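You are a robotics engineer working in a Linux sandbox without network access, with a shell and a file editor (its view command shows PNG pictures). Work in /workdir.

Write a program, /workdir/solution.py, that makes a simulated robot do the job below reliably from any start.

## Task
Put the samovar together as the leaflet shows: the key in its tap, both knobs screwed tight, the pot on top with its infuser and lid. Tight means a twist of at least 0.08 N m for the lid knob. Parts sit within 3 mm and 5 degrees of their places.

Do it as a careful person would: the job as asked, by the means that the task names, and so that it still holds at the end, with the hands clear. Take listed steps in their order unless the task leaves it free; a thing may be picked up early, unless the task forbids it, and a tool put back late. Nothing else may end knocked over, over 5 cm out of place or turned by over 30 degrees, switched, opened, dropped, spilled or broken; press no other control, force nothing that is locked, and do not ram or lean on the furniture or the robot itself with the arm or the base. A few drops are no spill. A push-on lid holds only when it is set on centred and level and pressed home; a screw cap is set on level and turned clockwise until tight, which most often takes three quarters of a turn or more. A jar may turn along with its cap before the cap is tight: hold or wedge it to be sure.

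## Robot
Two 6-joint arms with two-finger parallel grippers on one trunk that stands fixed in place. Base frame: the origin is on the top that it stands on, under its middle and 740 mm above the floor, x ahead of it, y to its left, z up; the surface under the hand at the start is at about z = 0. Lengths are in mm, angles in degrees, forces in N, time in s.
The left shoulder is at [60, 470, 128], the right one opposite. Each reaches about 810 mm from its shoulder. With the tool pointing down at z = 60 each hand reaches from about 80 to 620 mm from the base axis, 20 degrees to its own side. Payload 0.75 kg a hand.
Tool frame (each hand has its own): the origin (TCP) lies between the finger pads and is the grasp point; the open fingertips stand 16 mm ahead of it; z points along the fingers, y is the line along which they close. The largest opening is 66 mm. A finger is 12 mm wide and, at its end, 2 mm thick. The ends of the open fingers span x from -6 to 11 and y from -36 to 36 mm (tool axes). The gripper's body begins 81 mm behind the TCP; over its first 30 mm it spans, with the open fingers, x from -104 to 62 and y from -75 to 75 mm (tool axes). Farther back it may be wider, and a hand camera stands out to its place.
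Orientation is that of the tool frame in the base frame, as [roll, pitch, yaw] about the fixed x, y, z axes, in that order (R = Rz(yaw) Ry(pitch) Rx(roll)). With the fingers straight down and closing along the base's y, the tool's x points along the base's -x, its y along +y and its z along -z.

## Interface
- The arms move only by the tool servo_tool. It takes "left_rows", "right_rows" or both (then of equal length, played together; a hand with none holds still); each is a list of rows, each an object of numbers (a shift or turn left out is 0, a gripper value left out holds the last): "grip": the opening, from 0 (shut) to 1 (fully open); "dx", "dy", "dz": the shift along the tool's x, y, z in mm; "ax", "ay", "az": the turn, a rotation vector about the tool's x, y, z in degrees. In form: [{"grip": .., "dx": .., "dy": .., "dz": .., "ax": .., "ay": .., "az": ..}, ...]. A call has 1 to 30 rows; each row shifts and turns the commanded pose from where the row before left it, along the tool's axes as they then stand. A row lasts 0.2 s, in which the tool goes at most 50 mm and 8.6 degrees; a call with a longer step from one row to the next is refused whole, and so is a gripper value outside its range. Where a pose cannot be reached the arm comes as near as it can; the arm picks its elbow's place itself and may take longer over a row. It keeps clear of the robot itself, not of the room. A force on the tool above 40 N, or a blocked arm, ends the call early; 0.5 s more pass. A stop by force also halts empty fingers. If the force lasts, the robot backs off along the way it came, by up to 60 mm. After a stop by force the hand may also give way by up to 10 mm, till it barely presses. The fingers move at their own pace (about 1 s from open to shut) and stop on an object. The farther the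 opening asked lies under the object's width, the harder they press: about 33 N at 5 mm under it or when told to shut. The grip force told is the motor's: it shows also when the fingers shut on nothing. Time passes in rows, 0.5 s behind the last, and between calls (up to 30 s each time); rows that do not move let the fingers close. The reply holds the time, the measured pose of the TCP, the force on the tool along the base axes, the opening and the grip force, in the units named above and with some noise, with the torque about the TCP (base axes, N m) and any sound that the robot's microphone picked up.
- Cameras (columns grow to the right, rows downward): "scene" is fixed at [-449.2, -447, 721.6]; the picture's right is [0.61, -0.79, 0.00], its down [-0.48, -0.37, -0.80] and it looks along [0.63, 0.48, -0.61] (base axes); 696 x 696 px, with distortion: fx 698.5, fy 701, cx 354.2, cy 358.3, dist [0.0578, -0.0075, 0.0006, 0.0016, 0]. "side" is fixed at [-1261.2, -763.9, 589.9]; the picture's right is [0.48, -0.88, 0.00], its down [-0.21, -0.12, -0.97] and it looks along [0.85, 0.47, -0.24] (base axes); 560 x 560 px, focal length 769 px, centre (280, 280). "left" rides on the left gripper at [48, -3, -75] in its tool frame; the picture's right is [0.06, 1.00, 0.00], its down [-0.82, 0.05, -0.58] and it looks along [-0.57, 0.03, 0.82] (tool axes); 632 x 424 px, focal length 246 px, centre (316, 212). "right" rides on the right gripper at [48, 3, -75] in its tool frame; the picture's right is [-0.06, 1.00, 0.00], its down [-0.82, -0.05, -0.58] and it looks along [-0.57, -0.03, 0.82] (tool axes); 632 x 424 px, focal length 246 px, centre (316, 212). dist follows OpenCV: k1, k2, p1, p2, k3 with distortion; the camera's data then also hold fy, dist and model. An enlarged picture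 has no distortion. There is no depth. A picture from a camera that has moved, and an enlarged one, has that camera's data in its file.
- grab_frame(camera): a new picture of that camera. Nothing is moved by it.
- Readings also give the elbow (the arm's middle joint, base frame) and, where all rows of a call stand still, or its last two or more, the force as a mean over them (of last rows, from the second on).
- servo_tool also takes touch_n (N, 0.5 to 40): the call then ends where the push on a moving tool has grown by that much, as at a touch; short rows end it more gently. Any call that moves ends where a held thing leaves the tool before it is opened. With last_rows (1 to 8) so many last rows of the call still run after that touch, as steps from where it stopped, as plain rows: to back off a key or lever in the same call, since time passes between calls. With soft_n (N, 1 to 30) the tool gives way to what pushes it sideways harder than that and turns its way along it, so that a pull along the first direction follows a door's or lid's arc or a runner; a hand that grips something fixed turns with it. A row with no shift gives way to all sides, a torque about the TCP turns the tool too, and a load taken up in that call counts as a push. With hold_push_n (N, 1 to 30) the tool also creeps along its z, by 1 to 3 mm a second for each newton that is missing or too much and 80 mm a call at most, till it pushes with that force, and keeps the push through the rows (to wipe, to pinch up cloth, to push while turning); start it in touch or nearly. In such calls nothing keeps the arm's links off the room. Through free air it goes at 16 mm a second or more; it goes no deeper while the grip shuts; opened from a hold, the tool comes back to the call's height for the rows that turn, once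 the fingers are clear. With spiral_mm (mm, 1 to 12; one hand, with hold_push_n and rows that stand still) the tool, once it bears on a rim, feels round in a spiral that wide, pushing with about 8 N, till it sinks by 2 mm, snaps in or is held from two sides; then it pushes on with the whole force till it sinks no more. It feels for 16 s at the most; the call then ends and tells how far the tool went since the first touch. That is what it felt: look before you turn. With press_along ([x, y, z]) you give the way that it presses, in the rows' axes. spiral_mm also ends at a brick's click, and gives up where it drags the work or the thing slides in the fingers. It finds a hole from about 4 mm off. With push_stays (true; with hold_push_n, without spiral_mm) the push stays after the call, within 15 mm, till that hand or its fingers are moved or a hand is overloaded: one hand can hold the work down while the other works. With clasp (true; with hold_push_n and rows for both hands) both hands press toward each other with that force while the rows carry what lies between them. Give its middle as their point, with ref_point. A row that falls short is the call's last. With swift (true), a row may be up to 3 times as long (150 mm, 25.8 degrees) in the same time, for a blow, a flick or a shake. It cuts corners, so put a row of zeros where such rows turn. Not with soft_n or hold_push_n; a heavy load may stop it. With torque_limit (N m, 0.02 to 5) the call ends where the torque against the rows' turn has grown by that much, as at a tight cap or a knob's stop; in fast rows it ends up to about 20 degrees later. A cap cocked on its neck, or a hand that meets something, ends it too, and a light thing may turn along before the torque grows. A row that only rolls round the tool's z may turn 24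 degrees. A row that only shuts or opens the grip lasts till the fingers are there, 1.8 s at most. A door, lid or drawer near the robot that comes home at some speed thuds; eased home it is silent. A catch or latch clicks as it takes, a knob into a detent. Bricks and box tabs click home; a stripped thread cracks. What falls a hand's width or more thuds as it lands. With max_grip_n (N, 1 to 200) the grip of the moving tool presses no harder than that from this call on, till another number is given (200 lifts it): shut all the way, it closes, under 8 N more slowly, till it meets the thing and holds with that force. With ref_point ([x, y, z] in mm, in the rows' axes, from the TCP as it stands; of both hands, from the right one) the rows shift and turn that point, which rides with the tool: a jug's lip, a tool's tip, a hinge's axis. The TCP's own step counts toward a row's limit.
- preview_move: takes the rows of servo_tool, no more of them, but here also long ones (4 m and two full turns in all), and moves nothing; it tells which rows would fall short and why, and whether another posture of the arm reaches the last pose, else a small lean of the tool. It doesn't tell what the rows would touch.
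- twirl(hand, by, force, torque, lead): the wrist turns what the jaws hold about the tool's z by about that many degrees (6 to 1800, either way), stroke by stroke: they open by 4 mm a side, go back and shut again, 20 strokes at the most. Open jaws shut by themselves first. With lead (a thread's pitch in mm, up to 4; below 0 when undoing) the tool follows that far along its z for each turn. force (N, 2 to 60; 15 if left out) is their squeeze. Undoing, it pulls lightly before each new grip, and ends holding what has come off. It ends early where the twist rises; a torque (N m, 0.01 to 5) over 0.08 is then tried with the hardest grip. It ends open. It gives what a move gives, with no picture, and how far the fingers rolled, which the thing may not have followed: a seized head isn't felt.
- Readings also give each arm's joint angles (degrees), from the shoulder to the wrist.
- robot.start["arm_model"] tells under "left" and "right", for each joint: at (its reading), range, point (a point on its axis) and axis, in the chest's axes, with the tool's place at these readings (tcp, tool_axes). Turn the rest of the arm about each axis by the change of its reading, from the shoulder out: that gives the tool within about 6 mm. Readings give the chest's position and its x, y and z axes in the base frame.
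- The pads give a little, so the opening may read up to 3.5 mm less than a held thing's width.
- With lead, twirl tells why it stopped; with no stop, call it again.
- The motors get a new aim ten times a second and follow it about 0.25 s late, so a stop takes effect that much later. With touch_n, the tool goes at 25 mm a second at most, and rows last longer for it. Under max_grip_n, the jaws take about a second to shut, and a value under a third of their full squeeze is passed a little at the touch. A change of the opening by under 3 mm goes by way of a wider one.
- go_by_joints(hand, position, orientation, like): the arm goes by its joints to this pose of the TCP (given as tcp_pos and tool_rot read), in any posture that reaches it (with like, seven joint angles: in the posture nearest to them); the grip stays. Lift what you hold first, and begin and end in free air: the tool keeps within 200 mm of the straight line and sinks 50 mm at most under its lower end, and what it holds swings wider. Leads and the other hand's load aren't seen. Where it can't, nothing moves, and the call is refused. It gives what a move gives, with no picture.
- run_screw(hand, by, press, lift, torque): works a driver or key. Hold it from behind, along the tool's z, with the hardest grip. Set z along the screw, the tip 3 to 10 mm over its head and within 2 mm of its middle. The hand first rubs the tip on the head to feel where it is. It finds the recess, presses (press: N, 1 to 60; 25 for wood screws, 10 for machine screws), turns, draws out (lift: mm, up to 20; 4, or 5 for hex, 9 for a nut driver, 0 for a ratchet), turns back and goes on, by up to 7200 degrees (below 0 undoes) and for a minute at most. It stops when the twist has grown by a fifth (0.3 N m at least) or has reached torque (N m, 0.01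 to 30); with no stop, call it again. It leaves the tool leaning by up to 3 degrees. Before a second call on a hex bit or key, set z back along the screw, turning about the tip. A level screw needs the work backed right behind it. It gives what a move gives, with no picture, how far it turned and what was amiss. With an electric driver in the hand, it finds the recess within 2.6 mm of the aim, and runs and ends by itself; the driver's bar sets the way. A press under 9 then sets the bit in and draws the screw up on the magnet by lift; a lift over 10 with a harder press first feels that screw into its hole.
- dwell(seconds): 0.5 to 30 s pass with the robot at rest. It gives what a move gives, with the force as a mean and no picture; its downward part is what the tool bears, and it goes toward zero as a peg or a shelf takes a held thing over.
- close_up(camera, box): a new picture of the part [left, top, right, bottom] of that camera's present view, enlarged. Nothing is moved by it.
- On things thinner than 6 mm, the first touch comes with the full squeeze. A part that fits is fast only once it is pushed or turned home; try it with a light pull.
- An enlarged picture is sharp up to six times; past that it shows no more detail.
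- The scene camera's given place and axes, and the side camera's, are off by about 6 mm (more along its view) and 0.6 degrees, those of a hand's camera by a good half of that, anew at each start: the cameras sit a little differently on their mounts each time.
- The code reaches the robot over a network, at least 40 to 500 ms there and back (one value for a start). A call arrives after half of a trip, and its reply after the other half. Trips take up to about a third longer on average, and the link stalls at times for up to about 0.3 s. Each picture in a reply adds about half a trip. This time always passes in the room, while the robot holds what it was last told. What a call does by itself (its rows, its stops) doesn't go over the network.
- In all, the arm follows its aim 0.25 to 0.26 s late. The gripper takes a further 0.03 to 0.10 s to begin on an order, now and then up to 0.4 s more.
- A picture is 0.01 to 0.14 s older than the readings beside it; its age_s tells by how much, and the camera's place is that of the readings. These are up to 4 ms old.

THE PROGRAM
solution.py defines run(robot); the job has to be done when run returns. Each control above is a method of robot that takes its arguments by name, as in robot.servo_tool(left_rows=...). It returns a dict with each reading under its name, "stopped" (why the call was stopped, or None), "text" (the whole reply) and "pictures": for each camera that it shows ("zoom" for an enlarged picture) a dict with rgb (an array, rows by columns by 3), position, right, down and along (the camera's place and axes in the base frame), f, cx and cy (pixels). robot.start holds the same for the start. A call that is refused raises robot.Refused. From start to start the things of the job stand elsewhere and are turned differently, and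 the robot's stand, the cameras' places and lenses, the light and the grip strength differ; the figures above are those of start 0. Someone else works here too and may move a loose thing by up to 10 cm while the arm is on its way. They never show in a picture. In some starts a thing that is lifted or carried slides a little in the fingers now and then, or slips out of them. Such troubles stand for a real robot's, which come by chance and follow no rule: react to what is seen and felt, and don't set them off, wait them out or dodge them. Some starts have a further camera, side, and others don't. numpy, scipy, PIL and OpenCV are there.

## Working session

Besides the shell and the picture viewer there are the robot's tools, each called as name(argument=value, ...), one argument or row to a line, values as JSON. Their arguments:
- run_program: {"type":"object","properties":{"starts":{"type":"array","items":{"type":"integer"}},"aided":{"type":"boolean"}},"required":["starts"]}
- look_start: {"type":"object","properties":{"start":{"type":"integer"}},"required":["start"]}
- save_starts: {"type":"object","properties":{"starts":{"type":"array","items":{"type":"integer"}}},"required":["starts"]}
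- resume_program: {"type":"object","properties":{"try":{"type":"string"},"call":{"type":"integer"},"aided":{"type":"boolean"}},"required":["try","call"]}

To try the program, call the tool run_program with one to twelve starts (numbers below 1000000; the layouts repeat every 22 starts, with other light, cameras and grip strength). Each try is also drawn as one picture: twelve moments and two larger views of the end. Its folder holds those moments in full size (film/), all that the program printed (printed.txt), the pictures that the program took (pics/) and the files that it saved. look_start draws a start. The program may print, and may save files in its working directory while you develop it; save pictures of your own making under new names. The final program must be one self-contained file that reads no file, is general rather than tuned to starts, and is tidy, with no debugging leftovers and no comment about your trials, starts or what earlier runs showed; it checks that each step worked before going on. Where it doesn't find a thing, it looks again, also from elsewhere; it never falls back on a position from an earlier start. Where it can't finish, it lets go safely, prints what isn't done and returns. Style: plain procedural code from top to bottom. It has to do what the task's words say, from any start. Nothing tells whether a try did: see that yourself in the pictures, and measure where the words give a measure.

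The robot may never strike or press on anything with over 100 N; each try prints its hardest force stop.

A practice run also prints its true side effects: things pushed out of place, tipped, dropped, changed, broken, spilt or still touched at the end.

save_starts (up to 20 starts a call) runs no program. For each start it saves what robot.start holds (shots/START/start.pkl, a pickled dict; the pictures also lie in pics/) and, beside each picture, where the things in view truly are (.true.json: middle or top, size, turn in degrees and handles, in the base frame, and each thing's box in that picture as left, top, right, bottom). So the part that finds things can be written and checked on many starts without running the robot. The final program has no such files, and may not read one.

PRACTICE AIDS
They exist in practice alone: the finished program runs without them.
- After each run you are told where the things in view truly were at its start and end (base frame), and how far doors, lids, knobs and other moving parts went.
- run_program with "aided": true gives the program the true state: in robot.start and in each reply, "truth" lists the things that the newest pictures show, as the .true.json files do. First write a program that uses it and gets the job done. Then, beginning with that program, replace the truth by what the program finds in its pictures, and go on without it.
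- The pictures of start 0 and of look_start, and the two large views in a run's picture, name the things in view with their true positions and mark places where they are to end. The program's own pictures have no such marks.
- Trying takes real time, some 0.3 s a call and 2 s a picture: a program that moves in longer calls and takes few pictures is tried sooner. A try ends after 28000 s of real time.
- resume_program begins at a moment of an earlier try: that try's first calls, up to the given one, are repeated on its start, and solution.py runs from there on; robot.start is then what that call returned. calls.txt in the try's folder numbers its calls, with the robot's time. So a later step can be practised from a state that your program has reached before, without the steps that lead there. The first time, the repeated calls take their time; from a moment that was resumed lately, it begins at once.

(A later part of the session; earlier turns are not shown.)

View /workdir/v/a.png

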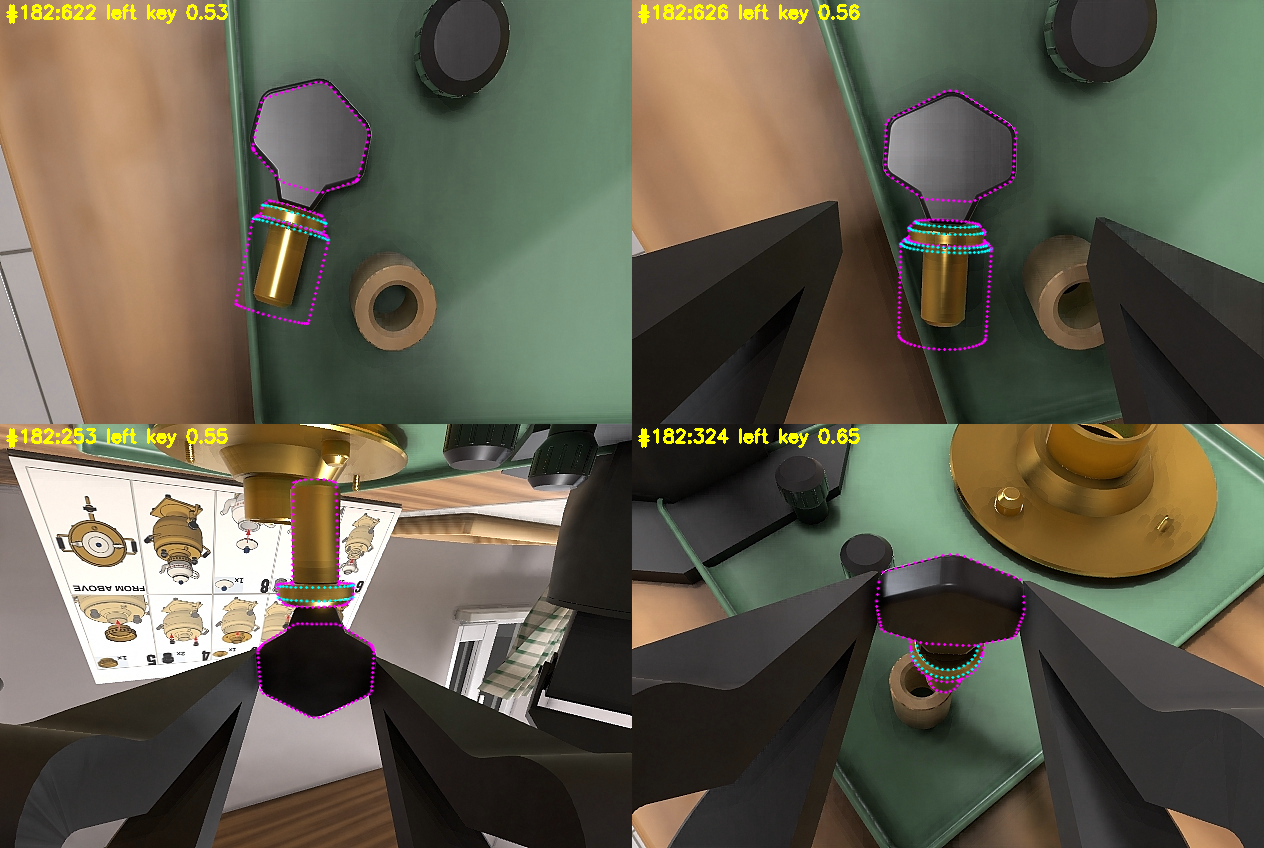

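```bash
cd /workdir && ls | head -100 && wc -l p/*.py && cat build.sh
```

```text
build.sh
dev.py
drop_key.py
drop_stat.py
drop_test.py
e1.py
ed.py
ends.py
ends032.txt
ends033.txt
mk.sh
mock.py
mont.py
p
p_026
p_027
p_029
p_030
p_032
p_033
p_before_tipped
pics
prev_test.py
runs
sh2.py
shots
show.py
solution.py
solution_033.py
src
stack.py
stack2.py
start0
summ.py
t1.py
t10.py
t11.py
t12.py
t13.py
t14.py
t15.py
t16.py
t17.py
t18.py
t19.py
t2.py
t20.py
t21.py
t22.py
t23.py
t24.py
t25.py
t26.py
t27.py
t28.py
t29.py
t3.py
t30.py
t31.py
t32.py
t33.py
t34.py
t35.py
t36.py
t4.py
t5.py
t6.py
t7.py
t8.py
t9.py
tools_m.py
tr.sh
trace.py
v
v1.py
v2.py
   80 p/1_geometry.py
  140 p/2_parts.py
  195 p/3_outline.py
  152 p/4_belief.py
  363 p/5_seeing.py
  251 p/6_moving.py
  742 p/7_job.py
 1923 total
#!/bin/bash
cd /workdir; cat p/[0-9]_*.py > solution.py; [ "$1" = final ] || cat trace.py >> solution.py; python -c "import ast;ast.parse(open('solution.py').read())"
```

```bash
cd /workdir && cp solution_033.py solution.py && cat p/7_job.py | head -400
```

```text
# ---------------------------------------------------------------- finding the parts

LOOSE = dict(left=('lid', 'key', 'left knob', 'right knob'), right=('pot', 'crown', 'pot lid', 'infuser'))
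# Points on the left side of the table that are looked at in turn; those on the right mirror them.
SURVEY = [(170, 255), (75, 295), (70, 200), (250, 210), (190, 350), (140, 130), (300, 320), (300, 130), (0, 300),
          (120, 20), (10, 140), (400, 170), (400, 320), (390, 20)]


def lose_moved(cell, hand, name=None):
    """Gives up the loose parts in view, but for this one, that no longer stand where they were; True if any."""
    near = [other for other in LOOSE[hand] if other != name and cell['parent'].get(other, 'unknown') is None
            and share_visible(cell, hand, other) > 0.6]
    picture = photo(cell, hand) if near else None
    gone = [other for other in near
            if match_part(cell, hand, picture, other)[0] < GOOD_FIT and not look(cell, hand, other)]
    for other in gone:
        lose(cell, other)
    return bool(gone)


def seen_from_aside(cell, hand, name):
    """Checks from a second side a part that has been found anew; if it is not there, the hand goes back."""
    back, expected = where(cell, hand), where(cell, name)
    goal = vantage(cell, hand, moved(expected, middle_of(name)[0]), 190, (35, 25, 45, 0, -10))
    if goal is not None:
        travel(cell, hand, goal)
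        if look(cell, hand, name) is False:
            forget(cell, name)
            if not confirm(cell, hand, name, expected):
                travel(cell, hand, back)
    return name in cell['pose']


def spot(cell, hand, names):
    """Searches the present view for those of the parts that are not known."""
    squares = [(x, y) for x in range(-60, 521, 40) for y in range(-480, 481, 40)]
    for name in names:
        if name not in cell['pose']:
            picture = photo(cell, hand)
            note_bare(cell, hand, picture)
            poses = likely_poses(cell, hand, picture, name, squares)
            for guess in three_apart(poses, lambda T: moved(T, middle_of(name)[0])[:2], 15):
                if confirm(cell, hand, name, guess) and (name not in cell['lost'] or seen_from_aside(cell, hand, name)):
                    break


def survey(cell, hand, names):
    """Looks at place after place on the hand's side till these parts are found, first where they were lost."""
    hints = [place for name, place in cell['lost'].items() if name in names and name not in cell['pose']]
    for x, y in hints + [(x, y * SIDE[hand]) for x, y in SURVEY]:
        if all(name in cell['pose'] for name in names) and cell[hand]['measured']:
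            return
        park(cell, OTHER[hand])
        goal = vantage(cell, hand, (x, y, 0), 250, (10, 0, 20, -10, 30))
        if goal is not None:
            travel(cell, hand, goal)
            cell[hand]['measured'] = cell[hand]['measured'] or look_at_fingers(cell, hand)
            if cell['lost']:
                lose_moved(cell, hand)
            spot(cell, hand, names)


def find_part(cell, name):
    """Searches the side of the table where a part belongs or was lost and, if need be, the other one."""
    own = 'left' if name in LOOSE['left'] else 'right'
    first = own if name not in cell['lost'] or cell['lost'][name][1] * SIDE[own] > 0 else OTHER[own]
    for hand in (first, OTHER[first]):
        survey(cell, hand, LOOSE[hand] + (name,) * (hand != own))
        if name in cell['pose']:
            return
    raise RuntimeError('it was not found')


def find_body(cell, hands):
    """Finds the samovar and its tap from above."""
    for x, y in ((250, 10), (200, 60), (300, -60), (200, -60), (300, 60)):
        for hand in hands:
            park(cell, OTHER[hand])
            goal = vantage(cell, hand, (x, y, 150), 290, (25, 35, 45))
            if goal is None:
                continue
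            travel(cell, hand, goal)
            spot(cell, hand, ['body'])
            if 'body' in cell['pose']:
                if 'tap' not in cell['pose']:
                    set_thing(cell, 'tap', 'body', pose(PARTS['tap']['seat']), spread(0.4, 0.7, 0.7, 0.2, 0.2, 0.2))
                if look(cell, hand, 'tap'):
                    return
                forget(cell, 'body')
    raise RuntimeError('the samovar was not found')


def measure_body(cell, hands):
    """Finds the samovar and looks at it from several sides, which also shows the errors of the arms' readings."""
    find_body(cell, hands)
    for hand in hands:
        park(cell, OTHER[hand])
        for bearing in (-30, 30):
            goal = vantage(cell, hand, moved(where(cell, 'body'), (0, -20, 120)), 250, (30, 40, 50), bearing)
            if goal is not None:
                travel(cell, hand, goal)
                for name in ('body', 'tap'):
                    look(cell, hand, name)


# ---------------------------------------------------------------- gripping

FEASIBLE = -8  # the least merit of a grip that is tried
TURN_COST = {0: 0, 180: 10, 360: np.inf}  # by a part's symmetry, the merit lost by seating it the other way round


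def nearer_hand(cell, name):
    return min(HANDS, key=lambda hand: np.linalg.norm(where(cell, name)[:3, 3] - cell[hand]['shoulder']))


def width_at(name, grip):
    """How wide a part is between the fingers at a grip: the tool's pose in the part's frame."""
    height = moved(grip, PARTS[name]['pad'])[2]
    return min(PARTS[name]['pinches'], key=lambda pinch: abs(pinch[0][2] - height))[1]


def open_gap(name, width):
    return min(width + (9 if 'knob' in name else 14), FULL_GAP)


def grip_merit(cell, hand, name, T, grip, rise, cylinders):
    """How well a grip suits a part at T, going straight up and backing off: clear of things, easy for the joints."""
    fingers, own = finger_points(open_gap(name, width_at(name, grip))), np.array(bulk_at(name, T))
    margin, space, awkward = 25, 18, 0
    for tool in (T @ grip, pose((0, 0, rise)) @ T @ grip, T @ grip @ pose((0, 0, -55))):
        joints = joints_for(cell, hand, tool)
        margin = min(margin, ease(cell, hand, joints))
        if margin < 0:
            return -np.inf
        off_table = moved(inv(tool), np.maximum(moved(tool, fingers), (-np.inf, -np.inf, 20)))
        space = min(space, room(cell, hand, joints, off_table, cylinders), room_round(moved(tool, HAND_POINTS), own))
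        awkward = max(awkward, abs(joints[3]) / 12 + abs(joints[5]) / 60)
    return margin / 2.5 + space - 10 * max(4 - space, 0) - awkward


def grips_round(name, point, tilt):
    """The grips with one tilt all round a part's axis; a rim can be pinched on either side of the hand."""
    azimuths = (90, 270) if name == 'key' and point == PARTS[name]['grip'] else range(0, 360, 15)
    return [[pose(turn=(0, 0, a)) @ pointing(p, 0, tilt) @ pose(np.negative(PARTS[name]['pad'])) for a in azimuths]
            for p in {point, (point[0], -point[1], point[2])}]


def times_failed(cell, tool):
    return sum(np.linalg.norm(between(tool, other)) < 9 for other in cell['failed'])


def turns_on_seat(cell, name):
    """The headings that a part may have on its seat; of those that can be told apart, the nearest comes first."""
    symmetry, off = PARTS[name]['symmetry'], inv(where(cell, name)) @ seat_of(cell, name)
    turns = [pose(turn=(0, 0, angle)) for angle in range(0, 360, symmetry or 10)]
    return sorted(turns, key=lambda turn: abs(heading(off @ turn))) if symmetry else turns


def plan_grip(cell, hand, name):
    """The grip that suits both the part's place and its seat best, if any; near the shoulder it leans inward."""
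    part, here, seat = PARTS[name], where(cell, name), seat_of(cell, name) @ turns_on_seat(cell, name)[0]
    cylinders = obstacles(cell, hand, [name])
    wished = np.interp(np.hypot(*(here[:2, 3] - cell[hand]['shoulder'][:2])), (123, 150), (-40, 0))
    best, best_merit = None, -30
    for tilt in part['tilts']:
        for grips in grips_round(name, part['grip'], tilt):
            picks, places = [[grip_merit(cell, hand, name, T, grip, rise, cylinders) for grip in grips]
                             for T, rise in ((here, 45), (seat, part['entry'] + 25))]
            for grip, pick, place in zip(grips, picks, places):
                place = max(place, max(places) - TURN_COST[part['symmetry']])
                merit = min(pick, place) + 0.3 * (pick + place) - 15 * times_failed(cell, here @ grip)
                merit -= max(tilt - wished, 2 * (wished - tilt)) / (3 if wished else 6)
                if merit > best_merit and place > 0:
                    best, best_merit = grip, merit
    return best


def plan_pinch(cell, hand, name):
    """A grip on a fallen part from which the hand can seat it or stand it up, or else at least move it."""
    here, cylinders = where(cell, name), obstacles(cell, hand, [name])
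    floor, options = moved(here, corners_of(name))[:, 2].min(), []
    for point, width, tilts in PARTS[name]['pinches']:
        for tilt in {*tilts, *np.negative(tilts)}:
            for grip in sum(grips_round(name, point, tilt), []):
                tool = here @ grip
                if tool[2, 2] < -0.5 and abs(tool[2, 1]) < (0.2 if width > 10 else 0.4):
                    back = max(floor + 1.5 - moved(tool, finger_points(width))[:, 2].min(), 0) / -tool[2, 2]
                    grip = grip @ pose((0, 0, -back))
                    merit = grip_merit(cell, hand, name, here, grip, 45, cylinders)
                    if merit > FEASIBLE and back < 6:
                        options.append((max(abs(tilt), 40) + back + 15 * times_failed(cell, here @ grip) - merit, grip))
    grips = [grip for _, grip in sorted(options, key=lambda option: option[0])]
    for grip in grips[:12]:
        if plan_turn(cell, hand, name, grip) is not None or plan_rest(cell, hand, name, grip, [0]) is not None:
            return grip
    return grips[0] if grips else None


def plan_turn(cell, hand, name, grip):
    """Of the headings that a part may have on its seat, the one that suits the hand best, if any does."""
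    part, cylinders = PARTS[name], obstacles(cell, hand, [name])
    seat = pose((0, 0, release_height(name, grip))) @ seat_of(cell, name)
    if width_at(name, grip) != part['pinches'][0][1] or lean(grip) < 117:
        return None
    turns = turns_on_seat(cell, name)
    merits = [grip_merit(cell, hand, name, seat @ turn, grip, part['entry'] + 25, cylinders) for turn in turns]
    if merits[0] > max(max(merits) - TURN_COST[part['symmetry']], 0):
        return turns[0]
    return turns[np.argmax(merits)] if max(merits) > FEASIBLE else None


def holds(cell, hand):
    return abs(cell[hand]['gap'] - cell['width'] + 1) < min(3.5, cell['width'] / 2)


def must_see(cell, hand, name):
    """Measures a part again; a loose one that is not seen as expected may lie otherwise, or have gone."""
    if look(cell, hand, name) is False:
        if cell['parent'][name] is None:
            expected = where(cell, name)
            lose(cell, name)
            confirm(cell, hand, name, expected)
        raise RuntimeError('it is no longer where it was')


def take_hold(cell, hand, name, grip):
    """Closes in on a part, looking at it on the way, and shuts the fingers on it."""
    tool = pose()
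    cell.update(width=width_at(name, grip), share=0.8, mishaps=0)
    park(cell, OTHER[hand])
    cell['failed'].append(where(cell, name) @ grip)
    travel(cell, hand, where(cell, name) @ grip @ pose((0, 0, -55)))
    set_gap(cell, hand, open_gap(name, cell['width']))
    must_see(cell, hand, name)
    if cell['parent'][name] is None and lose_moved(cell, hand, name):
        raise RuntimeError('things beside it have been moved')
    settle(cell, hand, where(cell, name) @ grip @ pose((0, 0, -45)), tool, 2, 10)
    cell['task'] = hand, name
    glide(cell, hand, where(cell, name) @ grip @ pose((0, 0, -22)))
    must_see(cell, hand, name)
    settle(cell, hand, where(cell, name) @ grip @ pose((0, 0, -18)), tool, 1.2, 6)
    glide(cell, hand, where(cell, name) @ grip @ pose((0, 0, -3)), 5)
    settle(cell, hand, where(cell, name) @ grip, tool, 0.7, 0.9)
    if np.linalg.norm(between(where(cell, hand), where(cell, name) @ grip)[:3]) > 5:
        raise RuntimeError('the fingers did not get to it')
    set_gap(cell, hand, 0)
    if not holds(cell, hand):
        raise RuntimeError('the grip missed')
    cell['failed'].pop()


def choose_grip(cell, name):
    """The hand and the grip for a part: the nearer hand if it can get at it."""
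    plan = plan_pinch if lean(where(cell, name)) > FALLEN else plan_grip
    for hand in (nearer_hand(cell, name), OTHER[nearer_hand(cell, name)]):
        park(cell, OTHER[hand])
        grip = plan(cell, hand, name)
        if grip is not None:
            return hand, grip
    if cell['parent'][name] is None:
        lose(cell, name)
    raise RuntimeError('no grip is in reach')


def pick_up(cell, name):
    """Finds a part, grips it, lifts it, away from the shoulder if near it, and measures it in the fingers."""
    find_part(cell, name)
    hand, grip = choose_grip(cell, name)
    take_hold(cell, hand, name, grip)
    here = where(cell, name)
    if cell['parent'][name] is None:
        floor = moved(here, corners_of(name))[:, 2].min()
        cell['emptied'].append((PARTS[name]['size'], (*moved(here, middle_of(name)[0])[:2], floor)))
        if in_holder(cell, name):
            set_thing(cell, 'holder', None, here, spread(1, 1, 0.3, 0, 0, 0))
    hand_over(cell, name, hand, held_doubt(name, 1))
    outward = (where(cell, hand)[:3, 3] - cell[hand]['shoulder']) * (1, 1, 0)
    lift = unit(outward) * max(135 - np.linalg.norm(outward), 0) + (0, 0, 45)
    glide(cell, hand, pose(lift) @ where(cell, hand), 6)
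    loosen(cell, hand, spread(0.02, 0.2, 0.2, 0.1, 0.2, 0.1))
    must_hold(cell, hand, name)


def must_hold(cell, hand, name):
    if not holds(cell, hand) or not measure_load(cell, hand, name):
        raise RuntimeError('it is not seen in the hand')


# ---------------------------------------------------------------- setting down

def seat_of(cell, name):
    """A part's place on its support: upright, with the samovar's heading, and as near its axis as may be."""
    part, body = PARTS[name], where(cell, 'body')
    place = moved(where(cell, part['support']), part['seat'])
    inward = (body[:3, 3] - place) * (1, 1, 0)
    return pose(place + unit(inward) * min(np.linalg.norm(inward), part.get('play', 0) / 2), (0, 0, heading(body)))


def release_height(name, grip):
    """How far over its seat a part is let go: where the thread begins, or where the fingertips meet the pot."""
    if name == 'infuser':
        tips = moved(grip, [(x, 0, 16) for x in (-1.4, 8.2)])
        return max(PARTS[name]['entry'] - tips[:, 2].min(), 0)
    return THREAD * ('knob' in name)


def lower(cell, hand, point, seat):
    """Lowers a frame of the load along a seat's axis till the load rests; returns its height over the seat."""
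    heights, pushes = [], []
    for _ in range(70):
        miss = between(where(cell, hand) @ point, seat)
        heights.append(-miss[2])
        pushes.append(cell['reply'].get(hand + '_mean force', cell['reply'][hand + '_ft_force'])[2])
        stalled = sum(height - heights[-1] < 1.2 for height in heights[:-1])
        push = pushes[-1] - max(np.median(pushes), 2)
        if heights[-1] < -1.5 or stalled > (2 if heights[-1] < 1.5 else 4 if push > 0 else 8) or (stalled and push > 5):
            break
        miss *= 0.6
        miss[2] = -2
        steer(cell, hand, miss, point)
    return heights[-1]


def measure_over_seat(cell, hand, name):
    """Measures a held part and what bears it from both hands; returns how far that shifted the one on the other."""
    support = PARTS[name]['support']
    before, seen = relative(cell, support, name)[0], []
    must_hold(cell, hand, name)
    for eye, enough in ((OTHER[hand], 0.4), (hand, 0.3)):
        if 'support' in PARTS[support] and 'knob' not in name:
            seen.append(look(cell, eye, PARTS[support]['support'], 0.4))
        seen.append(look(cell, eye, support, enough))
    if False in seen and True not in seen:
        forget(cell, 'body')
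        raise RuntimeError('the samovar is no longer where it was')
    look(cell, OTHER[hand], name, 0.45)
    return np.hypot(*between(before, relative(cell, support, name)[0])[:2])


def is_on_stud(cell, hand, name):
    """Whether a knob that has come to rest in the hand is seen on its stud, not beside it."""
    loosen(cell, hand, PLAY / 8)
    measure_over_seat(cell, hand, name)
    return np.hypot(*between(seat_of(cell, name), where(cell, name))[:2]) < 3 and lean(where(cell, name)) < 8


def bring_home(cell, hand, name, turn):
    """Carries the held part over its seat and lowers it till it rests there."""
    entry = PARTS[name]['entry']

    def seat(up):
        return pose((0, 0, up)) @ seat_of(cell, name) @ turn

    travel(cell, hand, seat(entry + 25) @ inv(cell['pose'][name]))
    for _ in range(3):
        measure_over_seat(cell, hand, name)
        settle(cell, hand, seat(entry + 18), cell['pose'][name], 2, 8)
        glide(cell, hand, seat(entry + 7) @ inv(cell['pose'][name]), 4)
        for _ in range(3):
            surprise = measure_over_seat(cell, hand, name)
            settle(cell, hand, seat(entry + 5), cell['pose'][name], 0.6, 2.5)
            if surprise < 1.5:
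                break
        height = lower(cell, hand, cell['pose'][name], seat(release_height(name, inv(cell['pose'][name]))))
        loosen(cell, 'body', spread(0.5, 0.5, 0, 0, 0, 0.2))
        if height < (5 if entry > 15 else 2.5) and ('knob' not in name or is_on_stud(cell, hand, name)):
            return
        glide(cell, hand, seat(entry + 20) @ inv(cell['pose'][name]), 4)
        loosen(cell, hand, PLAY / 4)
    raise RuntimeError('it did not go into its place')


def let_go(cell, hand, name):
    set_gap(cell, hand, open_gap(name, cell['width']))
    glide(cell, hand, where(cell, hand) @ pose((0, 0, -55)), 6)
    cell['task'] = None


def free_spots(cell, hand, name):
    """Where a part may be put down: where parts as large have been, and on the widest bare places by the hand."""
    cylinders, covered, wide = obstacles(cell, hand, [name]), FLOOR[~cell['bare']], []
    for x, y, _ in FLOOR[cell['bare']]:
        if 70 < x < 330 and 0 < y * SIDE[hand] < 200:
            clear = min(room_round(np.array([(x, y, 70), (x, y, 155)]), cylinders),
                        np.linalg.norm(covered - (x, y, 0), axis=1).min(initial=1e3))
            if clear > middle_of(name)[1] + 12:
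                wide.append((-clear, x, y))
    spots = [spot for size, spot in cell['emptied'] if size >= PARTS[name]['size']]
    return spots + three_apart([np.array((x, y, 0)) for _, x, y in sorted(wide)], np.asarray, 90)


def ways_down(cell, name, grip, tilt, spots):
    """Poses for a part with this tilt between the fingers: on these spots, or in its holder."""
    part, corners = PARTS[name], corners_of(name)
    turns = [pose(turn=(0, 0, a)) @ pose(turn=tilt * unit(grip[:3, 1] * (1, 1, 0))) for a in range(0, 360, 15)]
    if name == 'key' and tilt == 0 and 'holder' in cell['pose']:
        return [pose(where(cell, 'holder')[:3, 3]) @ turn for turn in turns]
    if abs(tilt) > part['rights'] and min(abs(abs(tilt) - np.abs(part['lies']))) > 12:
        return []
    return [resting(name, turn, spot, corners) for spot in spots for turn in turns if (turn @ grip)[2, 2] < -0.4]
```

```bash
cd /workdir && cat p/7_job.py | tail -n +401
```

```text
def plan_rest(cell, hand, name, grip, tilts):
    """A free pose on the table for a part, with the first of the tilts that lets it stand or be gripped better."""
    part, corners, spots = PARTS[name], corners_of(name)[::5], free_spots(cell, hand, name)
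    best, best_merit = None, -np.inf
    for tilt in tilts:
        cylinders = obstacles(cell, hand, [name] + ['holder'] * (name == 'key' and tilt == 0))
        stands = abs(tilt) <= max(part['rights'], FALLEN)
        for T in ways_down(cell, name, grip, tilt, spots):
            merit = grip_merit(cell, hand, name, T, grip, 45, cylinders)
            if merit > FEASIBLE and room_round(moved(T, corners) + (0, 0, 20), cylinders) > 10:
                middle = moved(T, middle_of(name)[0])[:2]
                merit -= 10 * abs(sum(np.hypot(*(middle - spot[:2])) < 15 for _, spot in cell['emptied']) - 1)
                for turn, slant in () if stands else ((0, 40), (180, -30)):
                    tool = pointing(moved(T, part['grip']), np.degrees(np.arctan2(*-T[1::-1, 2])) + turn, slant)
                    merit += max(grip_merit(cell, hand, name, T, inv(T) @ tool, 45, cylinders), -30)
                if merit > best_merit:
                    best, best_merit = T, merit
        if best is not None and (stands or best_merit > -5):
            break
    return best


def set_down(cell, hand, name):
    """Puts the held part on the table, to be found and gripped anew."""
    park(cell, OTHER[hand])
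    rest = plan_rest(cell, hand, name, inv(cell['pose'][name]), sorted(range(-175, 181, 5), key=abs))
    if rest is None:
        raise RuntimeError('there is no place to put it down')
    level = inv(rest) @ pose(rest[:3, 3])
    travel(cell, hand, pose((0, 0, 40)) @ rest @ inv(cell['pose'][name]))
    measure_load(cell, hand, name)
    if name == 'key' and lean(rest) < FALLEN and look(cell, hand, 'holder'):
        rest[:3, 3] = where(cell, 'holder')[:3, 3]
    settle(cell, hand, pose(rest[:3, 3] + (0, 0, 28)), cell['pose'][name] @ level, 0.8, 5)
    lower(cell, hand, cell['pose'][name] @ level, pose(rest[:3, 3] - (0, 0, 4)))
    lose(cell, name)
    let_go(cell, hand, name)


def watch(cell, hand, name, seat):
    """Brings the other hand to where its camera sees the part go onto its seat."""
    other = OTHER[hand]
    points = moved(seat @ inv(cell['pose'][name]), np.r_[HAND_POINTS[::3], [(0, 0, 0)]])
    keep_off = [(x, y, 45, z - 40, z + 110) for x, y, z in points] + bulk_at(name, pose((0, 0, 30)) @ seat)
    goal = vantage(cell, other, moved(seat, (0, 0, 15 + PARTS[name]['entry'])), 170 + PARTS[name]['size'],
                   (65, 55, 75, 45, 35), 0, keep_off)
    if goal is not None:
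        travel(cell, other, goal)


def is_seated(cell, hand, name, rise):
    """Measures where a part has come to rest on its support, and tells whether that is this far over its seat."""
    part = PARTS[name]
    place = inv(where(cell, part['support'])) @ pose((0, 0, rise)) @ seat_of(cell, name)
    place = pose(place[:3, 3], (0, 0, heading(place) if part['symmetry'] else 0))
    set_thing(cell, name, part['support'], place, spread(2, 2, 2, 2, 2, 3 if part['symmetry'] else 0.01))
    loosen(cell, hand, PLAY / 4)
    for eye in (hand, OTHER[hand]):
        look(cell, eye, part['support'], 0.4)
    if not any([look(cell, eye, name) for eye in (hand, OTHER[hand])]):
        loosen(cell, name, spread(3, 3, 6, 8, 8, 8 if part['symmetry'] else 0))
        if not any([look(cell, eye, name) for eye in (hand, OTHER[hand])]):
            return None
    off = between(place, cell['pose'][name])
    return bool(np.linalg.norm(off[:3]) < 3 and np.linalg.norm(off[3:]) < 4.5)


def look_again(cell, name, rise):
    """Checks from another side a part that was left on its support; one that is not seen there is lost."""
    hand = nearer_hand(cell, name)
    goal = vantage(cell, hand, moved(seat_of(cell, name), (0, 0, 20)), 190, (45, 35, 55, 25))
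    if goal is not None:
        travel(cell, hand, goal)
    seated = is_seated(cell, hand, name, rise)
    if seated is None:
        lose(cell, name)
    return seated


def get_in_hand(cell, name):
    """Grips a part, setting it down and gripping anew till the grip suits its seat. Returns the hand and the turn."""
    for _ in range(5):
        if cell['parent'].get(name) not in HANDS:
            pick_up(cell, name)
        hand = cell['parent'][name]
        turn = plan_turn(cell, hand, name, inv(cell['pose'][name]))
        if turn is not None:
            return hand, turn
        set_down(cell, hand, name)
    raise RuntimeError('no grip suits its place')


def fit_part(cell, name):
    """Takes a part from where it is to its seat."""
    rise = THREAD * ('knob' in name)
    if cell['parent'].get(name) == PARTS[name]['support'] and look_again(cell, name, rise):
        return
    hand, turn = get_in_hand(cell, name)
    watch(cell, hand, name, seat_of(cell, name) @ turn)
    bring_home(cell, hand, name, turn)
    hand_over(cell, name, PARTS[name]['support'], np.zeros((6, 6)))
    let_go(cell, hand, name)
    if not is_seated(cell, hand, name, rise):
        raise RuntimeError('it is not seen to sit right')


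# ---------------------------------------------------------------- keeping the parts in line

SHIFT = spread(1.2, 1.2, 0.05, 0.05, 0.05, 2)  # of a part that slides on its seat


def measure_all(cell, hand, carrier):
    """Measures a part and all that it carries; returns those that are seen."""
    return [name for name in parts_known(cell) if rides_on(cell, name, carrier) and look(cell, hand, name, 0.35)]


def face_samovar(cell, hand):
    """Goes to where the camera sees the whole samovar and measures its parts; returns those that are seen."""
    goal = vantage(cell, hand, moved(where(cell, 'body'), (0, -10, 160)), 290, (35, 45, 25))
    if goal is not None:
        travel(cell, hand, goal)
    loosen(cell, hand, PLAY)
    return measure_all(cell, hand, 'body')


def look_over(cell, name, hands):
    """Measures how the parts, level on their seats, have shifted and turned; True if this part is seen."""
    loosen(cell, 'body', spread(2, 2, 0, 0, 0, 2))
    for other, part in PARTS.items():
        if 'play' in part and rides_on(cell, other, 'body'):
            set_thing(cell, other, part['support'], pose(part['seat'], (0, 0, heading(cell['pose'][other]))),
                      spread(part['play'], part['play'], 0.3, 0.1, 0.1, 5 if part['symmetry'] else 0.01))
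    return any([name in face_samovar(cell, hand) for hand in hands])


def out_of_line(cell, name):
    """The twist that would bring a seated part to the samovar's axis and heading."""
    T, body = where(cell, name), where(cell, 'body')
    turn = heading(inv(T) @ body) if PARTS[name]['symmetry'] else 0
    return np.r_[between(T, pose((*body[:2, 3], T[2, 3])))[:2], 0, 0, 0, turn]


def nudge(cell, name):
    """Grips a seated part and slides it into line while the other hand watches."""
    hand, grip = choose_grip(cell, name)
    take_hold(cell, hand, name, grip)
    loosen(cell, name, SHIFT)
    face_samovar(cell, OTHER[hand])
    for _ in range(6):
        miss = out_of_line(cell, name)
        if np.hypot(*miss[:2]) < 0.6 and abs(miss[5]) < 0.8:
            break
        point, goal = inv(where(cell, hand)) @ where(cell, name), twisted(where(cell, name), 0.8 * miss)
        for _ in range(2):
            steer(cell, hand, 0.8 * between(where(cell, hand) @ point, goal), point)
        slid = between(where(cell, name), where(cell, hand) @ point) * (1, 1, 0, 0, 0, 1)
        cell['pose'][name] = twisted(cell['pose'][name], slid)
        loosen(cell, name, SHIFT)
        if not measure_all(cell, OTHER[hand], name):
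            break
    let_go(cell, hand, name)
    is_seated(cell, hand, name, 0)


def square(cell, name):
    """Brings a part that the work has shifted or turned back in line, asking less with each try."""
    for slack in (1, 1.3, 1.6, 1.9):
        level = cell['parent'].get(name) == PARTS[name]['support'] and lean(where(cell, name)) < 3.5
        if not level or not look_over(cell, name, HANDS):
            fit_part(cell, name)
            continue
        miss = out_of_line(cell, name) / slack
        if np.hypot(*miss[:2]) < PARTS[name]['within'] and abs(miss[5]) < 2.2:
            return
        nudge(cell, name)
    raise RuntimeError('it does not stay in line with the samovar')


# ---------------------------------------------------------------- screwing the knobs on

TIGHT = 0.145  # N m beyond the friction of a free turn; the task asks for 0.08
ROLL = np.eye(6)[5]


def twist_felt(cell, hand):
    return -np.dot(cell['reply'][hand + '_wrist_torque'], read_tool(cell['reply'], hand)[:3, 2])


def roll_on(cell, hand, pace, free):
    """Rolls the wrist clockwise to its limit, degree by degree where the twist rises; True once the knob is tight."""
    arm, careful, felt = cell[hand], 0, [0, 0]
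    posture = arm_joints(arm, arm['command']) * (1 - ROLL)
    while arm['joints'][5] < HIGHEST[5] - 8 or (careful and arm['joints'][5] < HIGHEST[5]):
        roll = arm_joints(arm, arm['command'])[5]
        if careful:
            drive(cell, hand, [posture + (roll + 1) * ROLL] * 2)
            careful -= 1
            felt.append(twist_felt(cell, hand))
            if np.mean(felt[-3:]) > np.median(free) + TIGHT:
                return True
        else:
            angles = np.minimum(np.arange(roll + pace, HIGHEST[5] - 3 + pace, pace)[:29], HIGHEST[5] - 3)
            rows = [posture + angle * ROLL for angle in (*angles, angles[-1])]
            if drive(cell, hand, rows, torque_limit=0.07) or twist_felt(cell, hand) > np.median(free) + 0.08:
                careful = 25
            else:
                free.append(twist_felt(cell, hand))
    return False


def bear_down(cell, hand, depth):
    """Commands the tool to this depth under where it is, which makes the soft arm press."""
    arm = cell[hand]
    lowered = pose((0, 0, read_tool(cell['reply'], hand)[2, 3] - depth - arm['command'][2, 3])) @ arm['command']
    drive(cell, hand, [np.r_[arm_joints(arm, lowered)[:5], arm['joints'][5]]] * 3)


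def turn_stroke(cell, hand, pace, free):
    """One stroke of the wrist, pressing down so that the lid stays put; True once the knob is tight."""
    bear_down(cell, hand, 9)
    tight = roll_on(cell, hand, pace, free)
    bear_down(cell, hand, -2)
    return tight


def over_knob(cell, hand, name):
    """The upright tool pose on a knob with the wrist wound back as far as it goes."""
    grip = pointing(KNOB['grip'], 0, 0) @ pose((0, 0, -11))
    tools = [pose(where(cell, name)[:3, 3], (0, 0, turn)) @ grip for turn in range(0, 360, 5)]
    return min(tools, key=lambda tool: (joints_for(cell, hand, tool)[5] - LOWEST[5] - 4) % 360)


def grip_again(cell, hand, name):
    """Opens, winds the wrist back, measures the knob and shuts on it again."""
    arm = cell[hand]
    set_gap(cell, hand, open_gap(name, cell['width']))
    joints = arm_joints(arm, arm['command'])
    wound = np.r_[joints[:5], joints_for(cell, hand, over_knob(cell, hand, name))[5]]
    drive(cell, hand, [*np.linspace(joints, wound, int(abs(wound - joints)[5] / 8) + 3), wound, wound])
    loosen(cell, hand, PLAY)
    loosen(cell, 'lid', SHIFT / 6)
    loosen(cell, name, spread(0, 0, 0.7, 0, 0, 0))
    must_see(cell, hand, name)
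    look(cell, hand, 'lid', 0.2)
    settle(cell, hand, over_knob(cell, hand, name), pose(), 1, 1.2)
    set_gap(cell, hand, 0)
    if not holds(cell, hand):
        raise RuntimeError('the grip missed')


def screw_tight(cell, name):
    """Screws a knob that stands on its stud down, stroke by stroke, more slowly as it nears the lid."""
    if cell['parent'].get(name) != 'lid':
        fit_part(cell, name)
    hand, free = nearer_hand(cell, name), [0.04]
    set_thing(cell, name, 'lid', pose((0, 0, THREAD / 2)) @ pose(PARTS[name]['seat']), spread(0.3, 0.3, 2, 1, 1, 0.01))
    take_hold(cell, hand, name, inv(where(cell, name)) @ over_knob(cell, hand, name))
    for pace in (8, 8, 8, 5, 3, 3, 3, 3):
        if turn_stroke(cell, hand, pace, free):
            let_go(cell, hand, name)
            look_over(cell, 'lid', [hand])
            if not is_seated(cell, hand, name, 0):
                raise RuntimeError('it is not seen to sit right')
            return
        grip_again(cell, hand, name)
    raise RuntimeError('it does not get tight')


# ---------------------------------------------------------------- the job

STEPS = [(fit_part, 'key'), (fit_part, 'lid'), (fit_part, 'left knob'), (screw_tight, 'left knob'),
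         (fit_part, 'right knob'), (screw_tight, 'right knob'), (square, 'lid'), (fit_part, 'crown'),
         (fit_part, 'pot'), (fit_part, 'infuser'), (square, 'pot'), (fit_part, 'pot lid'), (square, 'pot lid')]


def recover(cell):
    """After a mishap: goes on once with a part that is still seen in the hand, else puts it down or lets go."""
    if cell['task'] is None:
        return
    hand, name = cell['task']
    loosen(cell, hand, PLAY)
    if cell['parent'].get(name) == hand:
        set_gap(cell, hand, 0)
        if holds(cell, hand):
            cell['mishaps'] += 1
            if not measure_load(cell, hand, name) or cell['mishaps'] > 1:
                set_down(cell, hand, name)
            return
        if 'body' in cell['pose'] and np.hypot(*between(seat_of(cell, name), where(cell, name))[:2]) < 30:
            hand_over(cell, name, PARTS[name]['support'], np.zeros((6, 6)))
        else:
            lose(cell, name)
    let_go(cell, hand, name)


def prepare(cell):
    """Finds whatever is not known: the parts on both sides, and the samovar."""
    for hand in HANDS:
        if not cell[hand]['measured']:
            park(cell, hand)
            survey(cell, hand, LOOSE[hand])
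    if 'body' not in cell['pose']:
        measure_body(cell, [hand for hand in HANDS if not len(held_points(cell, hand))])


def attempt(cell, step, name, tries):
    """Does a step, recovering from its mishaps; True if it is done."""
    for _ in range(tries):
        try:
            recover(cell)
            step(cell, name)
            return True
        except Exception as trouble:
            print(f'{name}: {trouble}')
    return False


def withdraw(cell, hand):
    """Puts down whatever the hand holds and takes it out of the way."""
    for name in parts_known(cell):
        if cell['parent'][name] == hand:
            set_down(cell, hand, name)
    park(cell, hand)


def run(robot):
    cell, to_do = new_cell(robot), list(STEPS)

    def next_step(cell, name):
        prepare(cell)
        to_do[0][0](cell, name)

    while to_do and attempt(cell, next_step, to_do[0][1], 8):
        del to_do[0]
    for hand in HANDS:
        attempt(cell, withdraw, hand, 3)
    if to_do:
        print('Not done:', ', '.join(dict.fromkeys(name for _, name in to_do)))
    else:
        print('The samovar is put together.')
```

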